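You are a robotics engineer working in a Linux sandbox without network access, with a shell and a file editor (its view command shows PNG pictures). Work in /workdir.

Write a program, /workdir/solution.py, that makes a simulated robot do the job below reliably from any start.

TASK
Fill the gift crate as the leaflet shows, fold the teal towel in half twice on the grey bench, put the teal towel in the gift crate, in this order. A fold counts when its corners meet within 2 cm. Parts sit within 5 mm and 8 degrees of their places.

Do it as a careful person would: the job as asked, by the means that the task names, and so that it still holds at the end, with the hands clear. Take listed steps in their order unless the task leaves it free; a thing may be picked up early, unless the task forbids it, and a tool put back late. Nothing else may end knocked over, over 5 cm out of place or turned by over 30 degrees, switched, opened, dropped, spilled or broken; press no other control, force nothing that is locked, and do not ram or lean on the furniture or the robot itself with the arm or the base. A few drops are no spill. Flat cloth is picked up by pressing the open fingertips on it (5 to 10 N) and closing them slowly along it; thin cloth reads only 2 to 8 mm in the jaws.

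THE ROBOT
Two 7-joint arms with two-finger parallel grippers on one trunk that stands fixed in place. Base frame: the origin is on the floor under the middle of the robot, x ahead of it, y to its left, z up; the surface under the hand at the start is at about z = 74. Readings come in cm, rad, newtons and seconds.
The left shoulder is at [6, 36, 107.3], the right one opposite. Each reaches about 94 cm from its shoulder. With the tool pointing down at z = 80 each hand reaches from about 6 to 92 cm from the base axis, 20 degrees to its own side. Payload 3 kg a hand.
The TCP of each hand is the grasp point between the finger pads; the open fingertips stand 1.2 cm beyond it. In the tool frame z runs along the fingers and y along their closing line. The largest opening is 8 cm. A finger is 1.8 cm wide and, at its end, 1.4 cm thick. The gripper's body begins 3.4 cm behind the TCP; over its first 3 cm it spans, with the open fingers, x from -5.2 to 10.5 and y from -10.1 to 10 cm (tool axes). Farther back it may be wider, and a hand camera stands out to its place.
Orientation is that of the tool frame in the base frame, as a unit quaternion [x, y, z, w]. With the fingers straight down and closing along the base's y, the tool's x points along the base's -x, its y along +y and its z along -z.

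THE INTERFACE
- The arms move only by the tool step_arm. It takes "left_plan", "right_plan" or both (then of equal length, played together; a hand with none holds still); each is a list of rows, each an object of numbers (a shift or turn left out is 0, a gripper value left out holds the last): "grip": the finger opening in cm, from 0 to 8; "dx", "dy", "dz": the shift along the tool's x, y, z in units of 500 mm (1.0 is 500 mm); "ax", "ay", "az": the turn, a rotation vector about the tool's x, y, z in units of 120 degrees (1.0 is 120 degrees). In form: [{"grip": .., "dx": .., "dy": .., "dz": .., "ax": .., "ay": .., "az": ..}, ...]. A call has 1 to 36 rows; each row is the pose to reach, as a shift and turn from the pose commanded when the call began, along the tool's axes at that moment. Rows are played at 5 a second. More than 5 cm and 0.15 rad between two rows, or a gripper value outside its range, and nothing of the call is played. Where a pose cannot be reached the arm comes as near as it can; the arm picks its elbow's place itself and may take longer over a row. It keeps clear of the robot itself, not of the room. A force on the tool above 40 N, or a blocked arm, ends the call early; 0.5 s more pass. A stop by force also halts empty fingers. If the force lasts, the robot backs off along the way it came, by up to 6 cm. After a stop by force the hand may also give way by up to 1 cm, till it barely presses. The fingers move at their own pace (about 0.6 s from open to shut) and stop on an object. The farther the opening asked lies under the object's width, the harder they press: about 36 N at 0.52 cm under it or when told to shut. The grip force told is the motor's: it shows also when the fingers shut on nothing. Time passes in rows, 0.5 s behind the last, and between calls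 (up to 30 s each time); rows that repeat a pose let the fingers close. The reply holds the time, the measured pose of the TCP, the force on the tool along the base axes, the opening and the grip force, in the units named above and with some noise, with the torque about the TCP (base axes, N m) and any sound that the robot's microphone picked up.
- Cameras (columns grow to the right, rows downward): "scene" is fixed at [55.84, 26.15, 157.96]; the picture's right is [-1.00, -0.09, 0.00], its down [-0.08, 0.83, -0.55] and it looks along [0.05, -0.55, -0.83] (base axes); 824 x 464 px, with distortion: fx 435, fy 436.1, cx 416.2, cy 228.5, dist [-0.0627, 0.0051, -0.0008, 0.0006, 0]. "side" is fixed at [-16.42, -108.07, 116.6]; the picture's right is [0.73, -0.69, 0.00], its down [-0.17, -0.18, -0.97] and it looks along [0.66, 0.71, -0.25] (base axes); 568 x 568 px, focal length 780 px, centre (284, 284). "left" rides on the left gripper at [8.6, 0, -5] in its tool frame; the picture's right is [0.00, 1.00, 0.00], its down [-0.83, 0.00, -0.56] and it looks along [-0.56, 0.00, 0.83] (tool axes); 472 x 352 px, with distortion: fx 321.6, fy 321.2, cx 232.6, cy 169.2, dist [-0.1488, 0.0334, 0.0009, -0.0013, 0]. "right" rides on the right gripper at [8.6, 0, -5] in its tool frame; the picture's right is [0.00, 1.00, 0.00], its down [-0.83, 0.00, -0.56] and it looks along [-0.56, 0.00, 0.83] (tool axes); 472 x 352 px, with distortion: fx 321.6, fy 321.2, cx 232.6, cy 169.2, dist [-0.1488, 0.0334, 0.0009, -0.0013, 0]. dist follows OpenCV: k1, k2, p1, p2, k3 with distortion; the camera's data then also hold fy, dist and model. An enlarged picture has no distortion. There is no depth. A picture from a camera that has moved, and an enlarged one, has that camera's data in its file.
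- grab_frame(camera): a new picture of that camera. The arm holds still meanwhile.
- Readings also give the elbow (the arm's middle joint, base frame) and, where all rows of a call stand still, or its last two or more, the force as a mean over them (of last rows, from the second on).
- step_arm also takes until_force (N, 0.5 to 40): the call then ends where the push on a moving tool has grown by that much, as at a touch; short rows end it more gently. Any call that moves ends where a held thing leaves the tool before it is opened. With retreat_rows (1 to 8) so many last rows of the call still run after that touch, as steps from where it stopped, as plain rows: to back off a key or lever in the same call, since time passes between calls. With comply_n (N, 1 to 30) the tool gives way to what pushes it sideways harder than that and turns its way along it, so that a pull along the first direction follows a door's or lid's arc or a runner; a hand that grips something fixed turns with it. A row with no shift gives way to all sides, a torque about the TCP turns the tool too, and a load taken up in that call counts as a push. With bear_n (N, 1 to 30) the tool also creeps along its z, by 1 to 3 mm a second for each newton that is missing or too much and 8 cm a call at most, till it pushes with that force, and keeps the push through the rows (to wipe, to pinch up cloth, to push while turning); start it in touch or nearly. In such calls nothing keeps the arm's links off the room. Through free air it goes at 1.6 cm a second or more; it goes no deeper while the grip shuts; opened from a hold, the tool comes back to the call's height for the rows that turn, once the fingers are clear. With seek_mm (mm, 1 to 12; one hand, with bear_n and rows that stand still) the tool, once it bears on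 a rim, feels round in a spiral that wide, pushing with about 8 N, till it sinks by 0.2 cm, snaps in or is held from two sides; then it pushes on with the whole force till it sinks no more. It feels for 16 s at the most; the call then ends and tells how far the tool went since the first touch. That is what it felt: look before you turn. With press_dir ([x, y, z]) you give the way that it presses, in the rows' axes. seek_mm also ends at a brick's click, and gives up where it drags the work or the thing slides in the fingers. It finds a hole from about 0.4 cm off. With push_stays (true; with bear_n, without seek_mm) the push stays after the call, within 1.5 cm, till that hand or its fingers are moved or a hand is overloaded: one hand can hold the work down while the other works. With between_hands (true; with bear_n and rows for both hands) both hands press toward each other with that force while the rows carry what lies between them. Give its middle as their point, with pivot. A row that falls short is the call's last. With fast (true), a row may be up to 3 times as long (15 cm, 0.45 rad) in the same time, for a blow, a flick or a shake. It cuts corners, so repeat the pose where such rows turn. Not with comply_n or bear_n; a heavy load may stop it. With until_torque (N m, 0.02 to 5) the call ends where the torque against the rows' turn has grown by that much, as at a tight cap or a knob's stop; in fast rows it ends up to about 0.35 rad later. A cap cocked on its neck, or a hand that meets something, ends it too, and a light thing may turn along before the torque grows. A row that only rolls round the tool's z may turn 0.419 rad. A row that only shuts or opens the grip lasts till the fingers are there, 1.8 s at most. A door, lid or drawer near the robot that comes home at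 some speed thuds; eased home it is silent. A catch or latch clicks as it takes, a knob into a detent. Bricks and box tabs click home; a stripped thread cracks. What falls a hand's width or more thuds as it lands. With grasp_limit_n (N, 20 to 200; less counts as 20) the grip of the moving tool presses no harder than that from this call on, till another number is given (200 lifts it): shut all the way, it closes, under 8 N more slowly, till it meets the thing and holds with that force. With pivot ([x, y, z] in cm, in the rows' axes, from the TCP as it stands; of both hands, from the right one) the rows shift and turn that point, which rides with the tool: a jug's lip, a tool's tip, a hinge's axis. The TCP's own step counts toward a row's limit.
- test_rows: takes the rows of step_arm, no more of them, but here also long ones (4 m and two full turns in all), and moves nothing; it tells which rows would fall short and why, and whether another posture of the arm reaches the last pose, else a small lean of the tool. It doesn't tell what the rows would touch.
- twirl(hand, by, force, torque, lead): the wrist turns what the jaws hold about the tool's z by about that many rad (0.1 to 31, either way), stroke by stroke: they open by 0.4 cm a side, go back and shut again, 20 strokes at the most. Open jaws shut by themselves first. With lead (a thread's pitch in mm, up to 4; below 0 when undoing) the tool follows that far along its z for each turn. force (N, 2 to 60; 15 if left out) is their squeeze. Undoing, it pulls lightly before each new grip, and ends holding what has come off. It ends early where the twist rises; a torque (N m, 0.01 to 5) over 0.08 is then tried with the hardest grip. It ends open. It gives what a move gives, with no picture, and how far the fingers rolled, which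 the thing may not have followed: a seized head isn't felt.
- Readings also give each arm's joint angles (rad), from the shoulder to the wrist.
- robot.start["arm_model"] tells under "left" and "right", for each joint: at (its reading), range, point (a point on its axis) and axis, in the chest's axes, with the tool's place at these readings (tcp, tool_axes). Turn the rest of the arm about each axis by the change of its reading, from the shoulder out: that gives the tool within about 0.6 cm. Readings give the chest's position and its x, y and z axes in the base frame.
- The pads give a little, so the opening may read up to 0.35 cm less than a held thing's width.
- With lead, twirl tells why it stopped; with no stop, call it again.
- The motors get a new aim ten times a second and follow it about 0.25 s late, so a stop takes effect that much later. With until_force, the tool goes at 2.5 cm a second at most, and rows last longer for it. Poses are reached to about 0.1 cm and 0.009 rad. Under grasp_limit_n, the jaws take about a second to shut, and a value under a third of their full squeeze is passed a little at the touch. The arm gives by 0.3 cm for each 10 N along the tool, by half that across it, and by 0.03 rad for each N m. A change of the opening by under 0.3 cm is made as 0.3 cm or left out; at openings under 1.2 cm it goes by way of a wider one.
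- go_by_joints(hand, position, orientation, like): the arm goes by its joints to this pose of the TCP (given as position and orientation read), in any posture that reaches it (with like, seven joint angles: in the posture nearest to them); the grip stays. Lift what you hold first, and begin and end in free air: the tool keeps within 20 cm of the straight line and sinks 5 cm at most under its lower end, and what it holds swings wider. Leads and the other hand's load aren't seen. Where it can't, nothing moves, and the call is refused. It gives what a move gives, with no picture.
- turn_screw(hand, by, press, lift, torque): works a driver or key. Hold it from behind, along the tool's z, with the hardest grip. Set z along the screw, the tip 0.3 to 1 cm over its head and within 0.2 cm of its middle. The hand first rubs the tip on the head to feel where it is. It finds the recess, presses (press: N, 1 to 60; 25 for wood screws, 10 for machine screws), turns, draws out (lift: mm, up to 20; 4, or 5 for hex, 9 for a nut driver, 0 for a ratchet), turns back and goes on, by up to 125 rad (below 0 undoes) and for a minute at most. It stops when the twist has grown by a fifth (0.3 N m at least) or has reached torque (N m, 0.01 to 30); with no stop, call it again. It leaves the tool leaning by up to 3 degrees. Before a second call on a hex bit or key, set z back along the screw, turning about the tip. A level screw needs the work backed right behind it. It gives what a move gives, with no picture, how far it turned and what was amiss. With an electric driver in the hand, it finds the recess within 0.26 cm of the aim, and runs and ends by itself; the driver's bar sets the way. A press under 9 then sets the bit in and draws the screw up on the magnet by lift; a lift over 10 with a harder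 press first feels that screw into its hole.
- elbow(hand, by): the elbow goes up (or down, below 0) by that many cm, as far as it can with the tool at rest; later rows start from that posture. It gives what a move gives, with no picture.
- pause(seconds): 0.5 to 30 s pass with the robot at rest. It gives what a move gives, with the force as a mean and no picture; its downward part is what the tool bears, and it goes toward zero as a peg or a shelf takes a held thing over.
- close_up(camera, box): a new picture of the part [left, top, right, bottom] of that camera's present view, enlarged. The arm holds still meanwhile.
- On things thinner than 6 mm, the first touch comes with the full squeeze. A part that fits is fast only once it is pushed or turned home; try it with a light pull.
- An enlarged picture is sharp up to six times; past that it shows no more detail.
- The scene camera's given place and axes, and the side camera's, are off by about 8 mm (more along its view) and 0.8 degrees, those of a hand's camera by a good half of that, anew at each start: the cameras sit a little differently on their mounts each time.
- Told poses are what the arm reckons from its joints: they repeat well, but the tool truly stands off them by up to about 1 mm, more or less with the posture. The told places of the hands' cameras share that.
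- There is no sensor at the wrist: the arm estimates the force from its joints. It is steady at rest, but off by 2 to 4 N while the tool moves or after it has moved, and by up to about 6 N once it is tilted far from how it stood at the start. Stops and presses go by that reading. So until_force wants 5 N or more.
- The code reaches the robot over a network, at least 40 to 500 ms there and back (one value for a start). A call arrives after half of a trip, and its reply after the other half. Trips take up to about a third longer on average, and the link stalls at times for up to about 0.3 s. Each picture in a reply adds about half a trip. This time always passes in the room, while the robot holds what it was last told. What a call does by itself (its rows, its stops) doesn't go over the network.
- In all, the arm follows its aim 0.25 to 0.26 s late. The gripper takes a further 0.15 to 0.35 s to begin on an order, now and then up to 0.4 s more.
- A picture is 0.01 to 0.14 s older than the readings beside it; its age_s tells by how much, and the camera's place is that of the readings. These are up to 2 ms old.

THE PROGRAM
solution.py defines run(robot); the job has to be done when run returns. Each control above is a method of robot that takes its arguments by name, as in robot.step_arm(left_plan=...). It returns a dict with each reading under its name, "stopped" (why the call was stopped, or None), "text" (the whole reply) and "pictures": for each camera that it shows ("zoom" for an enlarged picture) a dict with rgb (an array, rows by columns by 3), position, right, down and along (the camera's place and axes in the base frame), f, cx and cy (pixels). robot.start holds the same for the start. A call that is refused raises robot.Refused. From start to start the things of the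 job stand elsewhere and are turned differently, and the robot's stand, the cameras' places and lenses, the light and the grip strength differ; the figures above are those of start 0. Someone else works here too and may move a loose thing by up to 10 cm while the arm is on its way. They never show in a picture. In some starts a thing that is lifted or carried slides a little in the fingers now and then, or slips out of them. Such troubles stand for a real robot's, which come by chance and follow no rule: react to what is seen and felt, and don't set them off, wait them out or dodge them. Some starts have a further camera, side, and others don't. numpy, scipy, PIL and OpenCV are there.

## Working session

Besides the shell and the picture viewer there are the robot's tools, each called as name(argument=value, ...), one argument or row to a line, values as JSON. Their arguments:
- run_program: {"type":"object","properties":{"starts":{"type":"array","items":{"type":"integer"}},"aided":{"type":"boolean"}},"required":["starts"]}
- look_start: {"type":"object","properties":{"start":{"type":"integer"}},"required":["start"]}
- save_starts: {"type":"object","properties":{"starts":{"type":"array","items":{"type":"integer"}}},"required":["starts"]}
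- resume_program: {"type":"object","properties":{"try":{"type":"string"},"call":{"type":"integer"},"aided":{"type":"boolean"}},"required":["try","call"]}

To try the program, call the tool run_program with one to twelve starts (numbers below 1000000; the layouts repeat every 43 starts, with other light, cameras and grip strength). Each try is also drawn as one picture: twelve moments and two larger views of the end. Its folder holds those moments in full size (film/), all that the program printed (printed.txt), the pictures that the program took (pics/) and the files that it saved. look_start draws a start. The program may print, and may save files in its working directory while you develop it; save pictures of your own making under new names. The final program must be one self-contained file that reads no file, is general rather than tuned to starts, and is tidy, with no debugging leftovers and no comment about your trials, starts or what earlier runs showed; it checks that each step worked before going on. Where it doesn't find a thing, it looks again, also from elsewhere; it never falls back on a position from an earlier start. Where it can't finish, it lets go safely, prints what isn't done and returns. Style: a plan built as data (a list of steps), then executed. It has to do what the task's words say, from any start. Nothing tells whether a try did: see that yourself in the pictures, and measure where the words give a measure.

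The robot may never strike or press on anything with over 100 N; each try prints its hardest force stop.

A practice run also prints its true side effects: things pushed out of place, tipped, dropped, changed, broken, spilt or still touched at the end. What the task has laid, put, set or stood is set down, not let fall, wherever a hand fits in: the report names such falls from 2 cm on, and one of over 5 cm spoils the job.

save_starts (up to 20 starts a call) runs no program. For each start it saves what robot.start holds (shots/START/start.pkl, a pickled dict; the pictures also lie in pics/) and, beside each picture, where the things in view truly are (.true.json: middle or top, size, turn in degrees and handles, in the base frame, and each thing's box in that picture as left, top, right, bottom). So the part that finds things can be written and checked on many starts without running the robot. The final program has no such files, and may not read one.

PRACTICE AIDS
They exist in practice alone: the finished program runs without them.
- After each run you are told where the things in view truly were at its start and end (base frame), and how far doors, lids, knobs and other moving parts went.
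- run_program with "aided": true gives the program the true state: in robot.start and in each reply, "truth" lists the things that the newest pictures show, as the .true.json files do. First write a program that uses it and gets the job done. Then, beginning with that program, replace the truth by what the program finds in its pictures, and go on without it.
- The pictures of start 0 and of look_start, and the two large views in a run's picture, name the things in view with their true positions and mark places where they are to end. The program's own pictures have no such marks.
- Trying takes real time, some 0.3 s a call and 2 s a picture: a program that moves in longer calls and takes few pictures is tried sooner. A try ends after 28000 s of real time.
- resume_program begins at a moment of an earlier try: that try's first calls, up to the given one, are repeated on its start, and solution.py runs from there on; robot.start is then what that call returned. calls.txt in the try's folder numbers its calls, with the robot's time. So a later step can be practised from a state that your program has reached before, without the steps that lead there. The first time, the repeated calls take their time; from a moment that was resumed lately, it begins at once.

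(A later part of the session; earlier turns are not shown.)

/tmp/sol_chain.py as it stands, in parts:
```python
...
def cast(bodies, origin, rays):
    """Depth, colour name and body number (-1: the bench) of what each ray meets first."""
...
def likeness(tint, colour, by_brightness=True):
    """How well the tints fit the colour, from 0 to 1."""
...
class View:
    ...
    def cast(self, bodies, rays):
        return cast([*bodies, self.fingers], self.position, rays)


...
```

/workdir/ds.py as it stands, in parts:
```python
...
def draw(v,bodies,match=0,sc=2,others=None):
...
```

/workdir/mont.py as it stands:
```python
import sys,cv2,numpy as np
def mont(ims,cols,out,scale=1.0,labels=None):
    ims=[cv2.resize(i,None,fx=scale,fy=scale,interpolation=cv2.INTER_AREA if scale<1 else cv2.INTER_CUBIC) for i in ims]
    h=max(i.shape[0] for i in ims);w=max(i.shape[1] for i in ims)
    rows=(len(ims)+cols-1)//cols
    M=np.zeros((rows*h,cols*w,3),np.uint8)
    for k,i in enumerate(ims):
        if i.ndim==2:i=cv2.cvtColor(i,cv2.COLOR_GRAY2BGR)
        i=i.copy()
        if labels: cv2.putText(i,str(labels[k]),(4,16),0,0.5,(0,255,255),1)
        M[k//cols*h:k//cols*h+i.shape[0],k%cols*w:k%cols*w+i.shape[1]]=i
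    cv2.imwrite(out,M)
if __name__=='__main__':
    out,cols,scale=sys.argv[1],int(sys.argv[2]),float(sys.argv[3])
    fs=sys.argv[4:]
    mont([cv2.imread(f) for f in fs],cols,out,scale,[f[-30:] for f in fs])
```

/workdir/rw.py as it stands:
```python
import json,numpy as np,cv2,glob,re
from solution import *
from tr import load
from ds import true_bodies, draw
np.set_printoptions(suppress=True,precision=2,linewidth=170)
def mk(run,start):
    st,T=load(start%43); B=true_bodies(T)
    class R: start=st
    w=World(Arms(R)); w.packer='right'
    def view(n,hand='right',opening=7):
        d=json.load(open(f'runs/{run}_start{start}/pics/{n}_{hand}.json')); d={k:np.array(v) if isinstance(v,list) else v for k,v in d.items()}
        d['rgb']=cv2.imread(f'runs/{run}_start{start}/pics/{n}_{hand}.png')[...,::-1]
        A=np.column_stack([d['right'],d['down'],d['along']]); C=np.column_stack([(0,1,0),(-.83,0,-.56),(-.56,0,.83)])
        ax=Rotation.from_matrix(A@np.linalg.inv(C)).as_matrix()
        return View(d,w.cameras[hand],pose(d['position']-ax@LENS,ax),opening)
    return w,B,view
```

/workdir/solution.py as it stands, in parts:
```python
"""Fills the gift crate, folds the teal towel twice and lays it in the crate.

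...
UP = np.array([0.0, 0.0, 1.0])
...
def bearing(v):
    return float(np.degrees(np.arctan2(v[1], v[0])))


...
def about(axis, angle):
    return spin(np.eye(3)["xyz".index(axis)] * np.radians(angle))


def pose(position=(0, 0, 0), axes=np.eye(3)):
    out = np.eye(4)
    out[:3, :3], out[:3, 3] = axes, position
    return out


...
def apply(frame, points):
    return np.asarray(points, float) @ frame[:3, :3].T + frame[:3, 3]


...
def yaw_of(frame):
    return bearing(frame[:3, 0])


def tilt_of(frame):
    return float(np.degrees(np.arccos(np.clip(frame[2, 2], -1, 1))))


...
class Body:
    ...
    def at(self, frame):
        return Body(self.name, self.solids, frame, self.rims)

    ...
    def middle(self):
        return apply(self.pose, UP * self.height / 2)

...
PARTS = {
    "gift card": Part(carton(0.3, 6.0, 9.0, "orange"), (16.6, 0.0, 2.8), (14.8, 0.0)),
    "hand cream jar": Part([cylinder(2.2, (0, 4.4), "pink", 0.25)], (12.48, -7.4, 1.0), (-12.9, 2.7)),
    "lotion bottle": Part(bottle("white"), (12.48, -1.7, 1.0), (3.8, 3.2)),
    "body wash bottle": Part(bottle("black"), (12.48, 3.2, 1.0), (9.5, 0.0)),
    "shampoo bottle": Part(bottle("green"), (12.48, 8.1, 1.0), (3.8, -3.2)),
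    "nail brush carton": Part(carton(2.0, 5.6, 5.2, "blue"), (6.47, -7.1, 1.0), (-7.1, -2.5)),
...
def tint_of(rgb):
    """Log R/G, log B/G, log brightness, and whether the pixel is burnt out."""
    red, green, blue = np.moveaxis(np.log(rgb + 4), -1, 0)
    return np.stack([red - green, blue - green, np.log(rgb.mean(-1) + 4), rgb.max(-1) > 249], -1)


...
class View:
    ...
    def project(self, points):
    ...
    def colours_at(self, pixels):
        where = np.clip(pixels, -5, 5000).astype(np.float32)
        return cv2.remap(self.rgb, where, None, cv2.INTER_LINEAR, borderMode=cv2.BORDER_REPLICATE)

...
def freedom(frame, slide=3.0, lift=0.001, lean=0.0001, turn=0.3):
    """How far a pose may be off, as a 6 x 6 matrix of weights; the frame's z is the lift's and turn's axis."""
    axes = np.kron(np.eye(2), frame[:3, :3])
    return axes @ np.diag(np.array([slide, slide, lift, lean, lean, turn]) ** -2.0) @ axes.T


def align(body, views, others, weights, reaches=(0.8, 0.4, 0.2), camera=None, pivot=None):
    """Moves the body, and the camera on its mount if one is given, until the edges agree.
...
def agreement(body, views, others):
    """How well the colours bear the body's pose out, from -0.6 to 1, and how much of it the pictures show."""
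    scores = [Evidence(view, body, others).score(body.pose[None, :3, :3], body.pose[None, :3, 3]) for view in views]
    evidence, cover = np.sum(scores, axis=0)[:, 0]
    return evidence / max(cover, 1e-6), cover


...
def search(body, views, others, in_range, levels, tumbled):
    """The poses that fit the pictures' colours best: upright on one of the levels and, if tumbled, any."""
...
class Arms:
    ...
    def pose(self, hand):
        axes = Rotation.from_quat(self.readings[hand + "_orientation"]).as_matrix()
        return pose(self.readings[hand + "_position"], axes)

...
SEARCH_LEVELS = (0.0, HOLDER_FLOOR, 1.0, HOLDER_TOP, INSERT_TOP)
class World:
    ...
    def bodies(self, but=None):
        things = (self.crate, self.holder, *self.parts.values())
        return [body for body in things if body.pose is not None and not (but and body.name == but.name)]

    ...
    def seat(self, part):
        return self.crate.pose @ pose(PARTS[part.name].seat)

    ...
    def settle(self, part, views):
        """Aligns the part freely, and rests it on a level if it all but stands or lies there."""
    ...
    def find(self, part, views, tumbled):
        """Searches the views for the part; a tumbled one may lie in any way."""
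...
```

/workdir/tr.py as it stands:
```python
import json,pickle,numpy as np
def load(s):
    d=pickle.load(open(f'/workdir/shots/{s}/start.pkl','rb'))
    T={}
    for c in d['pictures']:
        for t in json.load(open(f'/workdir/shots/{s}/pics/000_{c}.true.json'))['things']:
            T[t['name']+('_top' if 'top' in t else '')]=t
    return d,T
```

```bash
cd /workdir && P=runs/076_start241/pics; ls $P | grep png | tr '\n' ' '; sed -n 60,138p runs/076_start241/calls.txt | tr '\n' ';'; python mont.py v/a.png 4 0.8 $(ls $P/*_right.png | tail -28 | head -16)
```

```text
000_left.png 000_right.png 000_scene.png 000_side.png 002_left.png 004_right.png 008_right.png 010_right.png 013_right.png 017_right.png 019_right.png 021_right.png 024_right.png 027_right.png 036_right.png 043_right.png 046_right.png 055_right.png 062_right.png 065_right.png 074_right.png 081_right.png 083_right.png 099_right.png 102_right.png 104_right.png 107_right.png 109_right.png 113_right.png 115_right.png 118_right.png 120_right.png 122_right.png 125_right.png 128_right.png 131_right.png 133_right.png 135_right.png 138_right.png 140_right.png 142_right.png 145_right.png 148_right.png 150_right.png 153_right.png 155_right.png 158_right.png 161_right.png 163_right.png 165_right.png 60 96.7 s grab_frame;61 98.4 s step_arm;62 101.5 s step_arm;63 102.6 s step_arm;64 104.4 s step_arm;65 104.5 s grab_frame;66 109.3 s step_arm;67 109.5 s grab_frame;68 109.8 s test_rows;69 109.9 s test_rows;70 110.8 s step_arm;71 113.5 s step_arm;72 114.8 s step_arm;73 116.0 s step_arm;74 118.6 s step_arm;75 119.9 s step_arm;76 121.6 s step_arm;77 122.6 s step_arm;78 124.1 s go_by_joints;79 125.1 s step_arm;80 125.3 s grab_frame;81 129.4 s step_arm;82 129.6 s grab_frame;83 132.1 s step_arm;84 132.3 s grab_frame;85 137.2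 s step_arm;86 137.3 s grab_frame;87 141.5 s step_arm;88 141.6 s grab_frame;89 143.3 s go_by_joints;90 145.8 s step_arm;91 145.9 s grab_frame;92 150.2 s step_arm;93 150.4 s grab_frame;94 154.6 s step_arm;95 154.7 s grab_frame;96 157.3 s step_arm;97 157.4 s grab_frame;98 162.0 s step_arm;99 162.2 s grab_frame;100 166.3 s step_arm;101 166.5 s grab_frame;102 168.3 s go_by_joints;103 170.7 s step_arm;104 170.9 s grab_frame;105 175.3 s step_arm;106 175.4 s grab_frame;107 179.6 s step_arm;108 179.8 s grab_frame;109 182.3 s step_arm;110 182.5 s grab_frame;111 187.0 s step_arm;112 187.2 s grab_frame;113 191.3 s step_arm;114 191.5 s grab_frame;115 194.1 s step_arm;116 194.2 s grab_frame;117 199.7 s step_arm;118 199.8 s grab_frame;119 201.4 s go_by_joints;120 205.4 s step_arm;121 205.6 s grab_frame;122 208.1 s step_arm;123 208.3 s grab_frame;124 213.4 s step_arm;125 213.5 s grab_frame;126 217.7 s step_arm;127 217.8 s grab_frame;128 219.5 s go_by_joints;129 222.0 s step_arm;130 222.2 s grab_frame;131 226.8 s step_arm;132 227.0 s grab_frame;133 231.1 s step_arm;134 231.3 s grab_frame;135 233.8 s step_arm;136 234.0 s grab_frame;137 238.2 s step_arm;138 239.9 s go_by_joints;
```

```bash
cd /workdir && P=runs/076_start241/pics; python mont.py v/a.png 3 1 $P/083_right.png $P/099_right.png $P/102_right.png $P/104_right.png $P/113_right.png $P/115_right.png $P/118_right.png $P/120_right.png $P/122_right.png
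```

```text
(no output)
```

View /workdir/v/a.png

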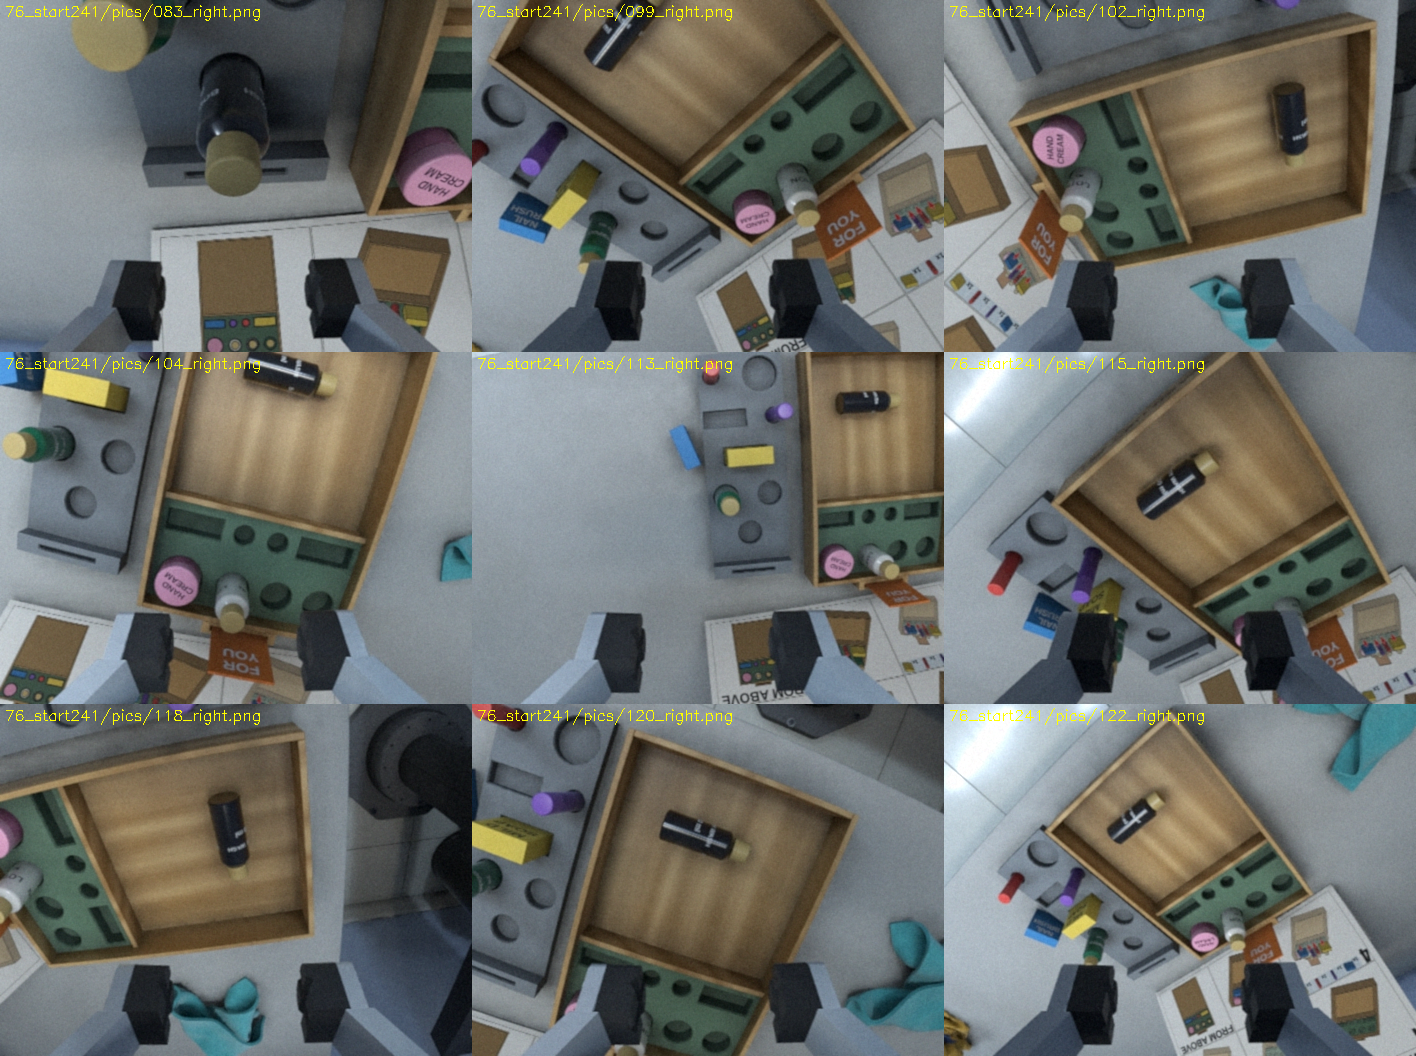

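```bash
cd /workdir && cat > t_241.py <<'EOF'
from rw import *
import solution as S
w,B,view=mk('076',241); cam=w.cameras['right']
E0=[view(n) for n in ('008','010','013','017','019')]
w.crate.pose=B['gift crate'].pose
print(align(w.crate,E0,[],freedom(w.crate.pose),(2,1,.5,.25,.25),cam),cam.mount,w.crate.pose[:3,3],yaw_of(w.crate.pose),cam.grey)
a,b='shampoo bottle','hand cream jar'
g=lambda nm:[b for k,b in B.items() if nm in k][0]
sa,sb=np.array(PARTS[a].stock),np.array(PARTS[b].stock); ax=about('z',bearing((g(a).pose-g(b).pose)[:2,3])-bearing(sa-sb)); w.holder.pose=pose(np.r_[g(a).pose[:2,3],74]-ax@np.r_[sa,0],ax)
for i,nm in enumerate(PARTS):
    w.parts[nm].pose=w.seat(w.parts[nm]) if i<3 else g(nm).pose
    if i<3: w.packed.add(nm)
p=w.parts['body wash bottle']
out=[]
for ns in (('099','102','104'),('107','109','113'),('115','118','120'),('122','125','128')):
    V=[view(n,opening=4) for n in ns]
    others=w.bodies(p)
    found=search(p,V,others,w.on_bench,SEARCH_LEVELS,True)
    print(ns,[(p.at(f).middle.round(1),round(tilt_of(f)),round(s,1)) for f,s in found])
    for f,s in found[:3]:
        q=p.at(f); sh=w.settle(q,V); print('   ',q.middle,tilt_of(q.pose),sh,agreement(q,V,others))
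    print(w.find(p,V,True),p.middle,tilt_of(p.pose))
    T=p.at(pose((55.9,-16.6,76.2),about('z',91)@about('y',90))@pose(-UP*p.height/2)); sh=w.settle(T,V); print('  true',T.middle,sh,agreement(T,V,others))
    out+= [draw(v,w.bodies(),0,1) for v in V]
from mont import mont
mont(out,3,'v/a.png')
v=V[0]; px=v.project(apply(T.pose,[(0,0,1),(0,0,2),(0,0,5),(0,0,6),(0,0,8)]))
print(tint_of(v.colours_at(px[None]))-cam.grey)
EOF
python t_241.py
```

```text
0.8804597701149425 [-0.53  0.07  0.   -0.01 -0.    0.  ] [ 65.99 -14.92  74.  ] 0.8944022086413228 [-0.06  0.04  4.97  0.  ]
('099', '102', '104') [(array([ 93.3, -30.6,  78.2]), 53, np.float64(0.5))]
    [ 93.36 -30.52  78.19] 53.0358100114411 0.0 (np.float64(0.9998619222662558), np.float64(0.0002374206541318491))
False [ 73.6 -34.5  78.8] 0.0
  true [ 56.02 -16.5   76.12] 0.44907407407407407 (np.float64(0.14750830207408921), np.float64(0.07013365375143764))
('107', '109', '113') [(array([ 55.8, -17.3,  78.8]), 0, np.float64(4.4)), (array([ 56. , -17.8,  78.4]), 0, np.float64(4.0)), (array([ 56.3, -16.9,  79.4]), 0, np.float64(3.9)), (array([77.6, -0.5, 77. ]), 82, np.float64(1.5)), (array([76.2, -3.9, 83.2]), 129, np.float64(1.3)), (array([77. , -1.9, 80.8]), 128, np.float64(1.1))]
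    [ 56.03 -16.83  79.  ] 8.537736462515939e-07 0.30405405405405406 (np.float64(-0.07568511893396258), np.float64(0.017189901730348983))
    [ 56.11 -17.43  78.33] 4.090796900762634 0.3898305084745763 (np.float64(0.013450357519166765), np.float64(0.016129794406136592))
    [ 56.03 -17.15  79.4 ] 2.9575586669421963e-06 0.23448275862068965 (np.float64(-0.01575386150947578), np.float64(0.017578790612305308))
True [ 56.11 -17.43  78.33] 4.090796900762634
  true [ 55.9  -16.47  76.08] 0.55 (np.float64(0.051433755852332244), np.float64(0.018302693098590787))
('115', '118', '120') [(array([ 84.8, -15.3,  78. ]), 93, np.float64(1.9)), (array([ 82.3, -16.8,  76.6]), 89, np.float64(1.4)), (array([ 85. , -12. ,  77.6]), 93, np.float64(1.2)), (array([ 79.7, -16.1,  78.8]), 0, np.float64(0.0)), (array([ 79.8, -16.1,  78.8]), 0, np.float64(0.0)), (array([ 79.7, -16. ,  79.4]), 0, np.float64(0.0))]
    [ 84.79 -15.29  78.01] 93.26867670539725 0.0 (np.float64(0.7633681092278333), np.float64(0.003159197170364546))
    [ 82.33 -16.8   76.6 ] 90.0 0.0 (np.float64(0.5244416254176368), np.float64(0.0020788212858447405))
    [ 85.21 -11.46  77.9 ] 96.76182435551706 0.42857142857142855 (np.float64(-0.09056802375924437), np.float64(0.0043162508844077525))
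True [ 85.21 -11.46  77.9 ] 96.76182435551706
  true [ 55.99 -16.47  76.16] 0.4291044776119403 (np.float64(0.14582861399518285), np.float64(0.08072329763093827))
('122', '125', '128') [(array([ 56.2, -16.6,  76.3]), 85, np.float64(14.0)), (array([ 56.3, -16.4,  77.8]), 117, np.float64(11.8)), (array([ 55.9, -16.8,  76.8]), 74, np.float64(10.7))]
    [ 55.98 -16.5   76.14] 89.99999577619013 0.5767441860465117 (np.float64(0.12248113054050813), np.float64(0.04142131621191944))
    [ 55.97 -16.4   76.71] 116.98776197228348 0.5333333333333333 (np.float64(0.08733804059614876), np.float64(0.04075370998850039))
    [ 55.98 -16.65  76.44] 77.84263673626532 0.5 (np.float64(0.16526676897511133), np.float64(0.04178964583596231))
True [ 55.98 -16.5   76.14] 89.99999577619013
  true [ 55.98 -16.51  76.12] 0.5953488372093023 (np.float64(0.18223907950869334), np.float64(0.041476221581035456))
[[[-0.01  0.05 -0.25  0.  ]
  [-0.01  0.06 -0.13  0.  ]
  [-0.01  0.04 -0.06  0.  ]
  [ 0.01  0.04 -0.44  0.  ]
  [ 0.11 -0.26  0.17  0.  ]]]
```

```bash
cd /workdir && cat >> t_241.py <<'EOF'
print('--- tints')
for n in ('099','102','104','115','118','120','122'):
    v=view(n,opening=4)
    rays=v.rays(v.grid.reshape(-1,2)); d,c,o=v.cast([T,*w.bodies(p)],rays)
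    m=((o==0)&(c=='black')).reshape(v.grid.shape[:2]); m=cv2.erode(m.astype(np.uint8),np.ones((2,2)))>0
    t=v.tint[m]; print(n,len(t),'u',np.percentile(t[:,0],[10,50,90]),'v',np.percentile(t[:,1],[10,50,90]),'l',np.percentile(t[:,2],[10,50,90]),likeness(t,'black').mean(), v.rgb[1::3,1::3][m].mean(0))
    m=((o==0)&(c=='cap')).reshape(v.grid.shape[:2]); m=cv2.erode(m.astype(np.uint8),np.ones((2,2)))>0
    t=v.tint[m]
    if len(t): print('    cap',len(t),np.median(t,0),likeness(t,'cap').mean(),likeness(t,'wood').mean())
EOF
python t_241.py | sed -n '/--- tints/,$p'; cat ds.py | head -60; ls t_*.py
```

```text
--- tints
099 296 u [-0.06  0.01  0.18] v [-0.16  0.04  0.14] l [-1.52 -1.29 -0.1 ] 0.492393159925547 [54.04 55.81 58.87]
    cap 4 [ 0.14 -0.37 -0.39  0.  ] 1.0 0.017729414076692162
102 225 u [-0.08  0.03  0.22] v [-0.36  0.05  0.17] l [-1.49 -1.3  -0.87] 0.34917387061802274 [41.57 40.96 41.07]
    cap 11 [ 0.13 -0.36 -0.05  0.  ] 0.9952994319958216 0.014773992419861963
104 253 u [-0.04  0.02  0.19] v [-0.26  0.02  0.11] l [-1.29 -1.12  0.1 ] 0.49414342073899004 [67.22 67.92 69.05]
    cap 25 [ 0.13 -0.37  0.07  0.  ] 0.95705323256418 0.045577690470378254
115 210 u [-0.03  0.02  0.19] v [-0.18  0.02  0.11] l [-1.55 -1.27 -0.06] 0.5357219129043959 [56.62 58.   60.55]
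    cap 34 [ 0.14 -0.37 -0.15  0.  ] 0.9667677749310047 0.10415160636624742
118 239 u [-0.06  0.04  0.23] v [-0.33  0.04  0.16] l [-1.51 -1.34 -0.69] 0.4377129009644712 [42.81 41.69 41.46]
    cap 14 [ 0.16 -0.39 -0.15  0.  ] 0.9777110878721652 0.04523698591416492
120 227 u [-0.05  0.01  0.16] v [-0.19  0.03  0.13] l [-1.57 -1.37 -0.3 ] 0.5011033884499478 [47.09 48.63 51.04]
    cap 26 [ 0.12 -0.36 -0.25  0.  ] 0.9999942895974114 0.012957511119359767
122 100 u [-0.02  0.02  0.14] v [-0.12  0.02  0.08] l [-1.26 -0.99 -0.02] 0.49575609842500656 [70.92 72.66 75.53]
    cap 17 [ 0.13 -0.35  0.01  0.  ] 0.8463850273137817 0.13975525062337874
import pickle,glob,numpy as np,cv2,sys
from mont import mont
RUNS={3:'025_start3',17:'025_start17',**{s:'026_start%d'%s for s in (0,11,18,23,29,33,36,42)}}
def log(s): return pickle.load(open('/workdir/runs/%s/log.pkl'%RUNS.get(s,s),'rb'))
def bgr(e): return np.ascontiguousarray(e['pic']['rgb'][...,::-1])
import importlib,solution as S
from solution import *
NAMES={'gift card':'gift card','hand cream jar':'hand cream jar','lotion bottle':'small lotion bottle','body wash bottle':'small body wash bottle','shampoo bottle':'small shampoo bottle','nail brush carton':'nail brush carton','scent roller':'scent roller','lip balm':'lip balm','soap carton':'guest soap carton','gift crate':'gift crate','holder':'toiletries holder'}
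def true_bodies(T):
    out={}
    for b in [*[Body(n,p.solids) for n,p in PARTS.items()],make_crate(),make_holder()]:
        t=T.get(NAMES[b.name])
        if t and t['tilt']<3: b.pose=standing(t['centre'],t['foot_top_z'][0],t['yaw']+90); out[b.name]=b
    return out
def views(L):
    cams={h:Camera() for h in HANDS}
    for e in L:
        if e['cam'] in HANDS: e['view']=View(e['pic'],cams[e['cam']],e['tool'],e['w'])
    return cams
def draw(v,bodies,match=0,sc=2,others=None):
    im=cv2.resize(np.ascontiguousarray(v.picture['rgb'][...,::-1]),None,fx=sc,fy=sc,interpolation=cv2.INTER_CUBIC)
    for b in bodies:
        O=[o for o in (others or bodies) if o.name!=b.name]
        if match:
            P,sl,mi,w=match_edges(v,b,O,match)
            if not len(P): continue
            Q=v.project(P+sl*(mi/(sl**2).sum(1))[:,None])
            for q,ww in zip(Q,w): cv2.circle(im,tuple(np.round(((q+.5)*sc-.5)*8).astype(int)),8,(0,255,0) if ww>.15 else (0,0,255),-1,cv2.LINE_AA,3)
        else: P=visible_edges(v,b,O)[0]
        for q in v.project(P): cv2.circle(im,tuple(np.round(((q+.5)*sc-.5)*8).astype(int)),7,(255,255,0),-1,cv2.LINE_AA,3)
    return im
t_225.py
t_225b.py
t_240.py
t_241.py
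t_a.py
t_c.py
t_cal.py
t_cr.py
t_cr2.py
t_f.py
t_g.py
t_h.py
t_i.py
t_j.py
t_k.py
t_l.py
t_m.py
t_n.py
t_out.py
t_p.py
t_s.py
t_u.py
t_u2.py
t_u3.py
t_u4.py
t_v.py
t_w.py
```

```bash
cd /workdir && grep -ln "\.find(\|search(" *.py dev/*.py; cat t_225b.py | head -50
```

```text
f1.py
mklab.py
reg.py
reg3.py
solution.py
st.py
t_225.py
t_225b.py
t_241.py
t_p.py
t_s.py
exec(open('t_225.py').read().split("V=[view")[0].replace("E0=[view(n) for n in ('009',","E0=[view(n) for n in ('004','009',"))
import solution as S
V=[view(n) for n in ('135','138','140')]
p=w.parts['nail brush carton']
rng=np.random.default_rng(0); m0=cam.mount.copy()
up0=S.upturn
def upt(part,views,others):
    t=up0(part,views,others); print('   upturn',t,'tilt',round(tilt_of(part.pose)),part.middle); return t
S.upturn=upt
for k in range(1):
    cam.mount=m0+rng.normal(size=6)*np.array([.03,.03,.03,.001,.001,.001])*(k>0)
    w.review(V,p)
    w.find(p,V,True); rl=Relief(w,p); mv=plan_move(w,rl,p)
    print(k,p.middle,round(tilt_of(p.pose)),round(mv.cost,1),[ (n[:5],q.middle.round(0).tolist()) for n,q in w.parts.items() if n=='lip balm'])
up=p.pose.copy()
for t in (90,180,270):
    p.pose=up; p.pose=p.turned(about('x',t)); r=up0(p,V,w.bodies(p)); print('given',t,'->',r,'tilt after',round(tilt_of(p.turned(about('x',r)))))
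```

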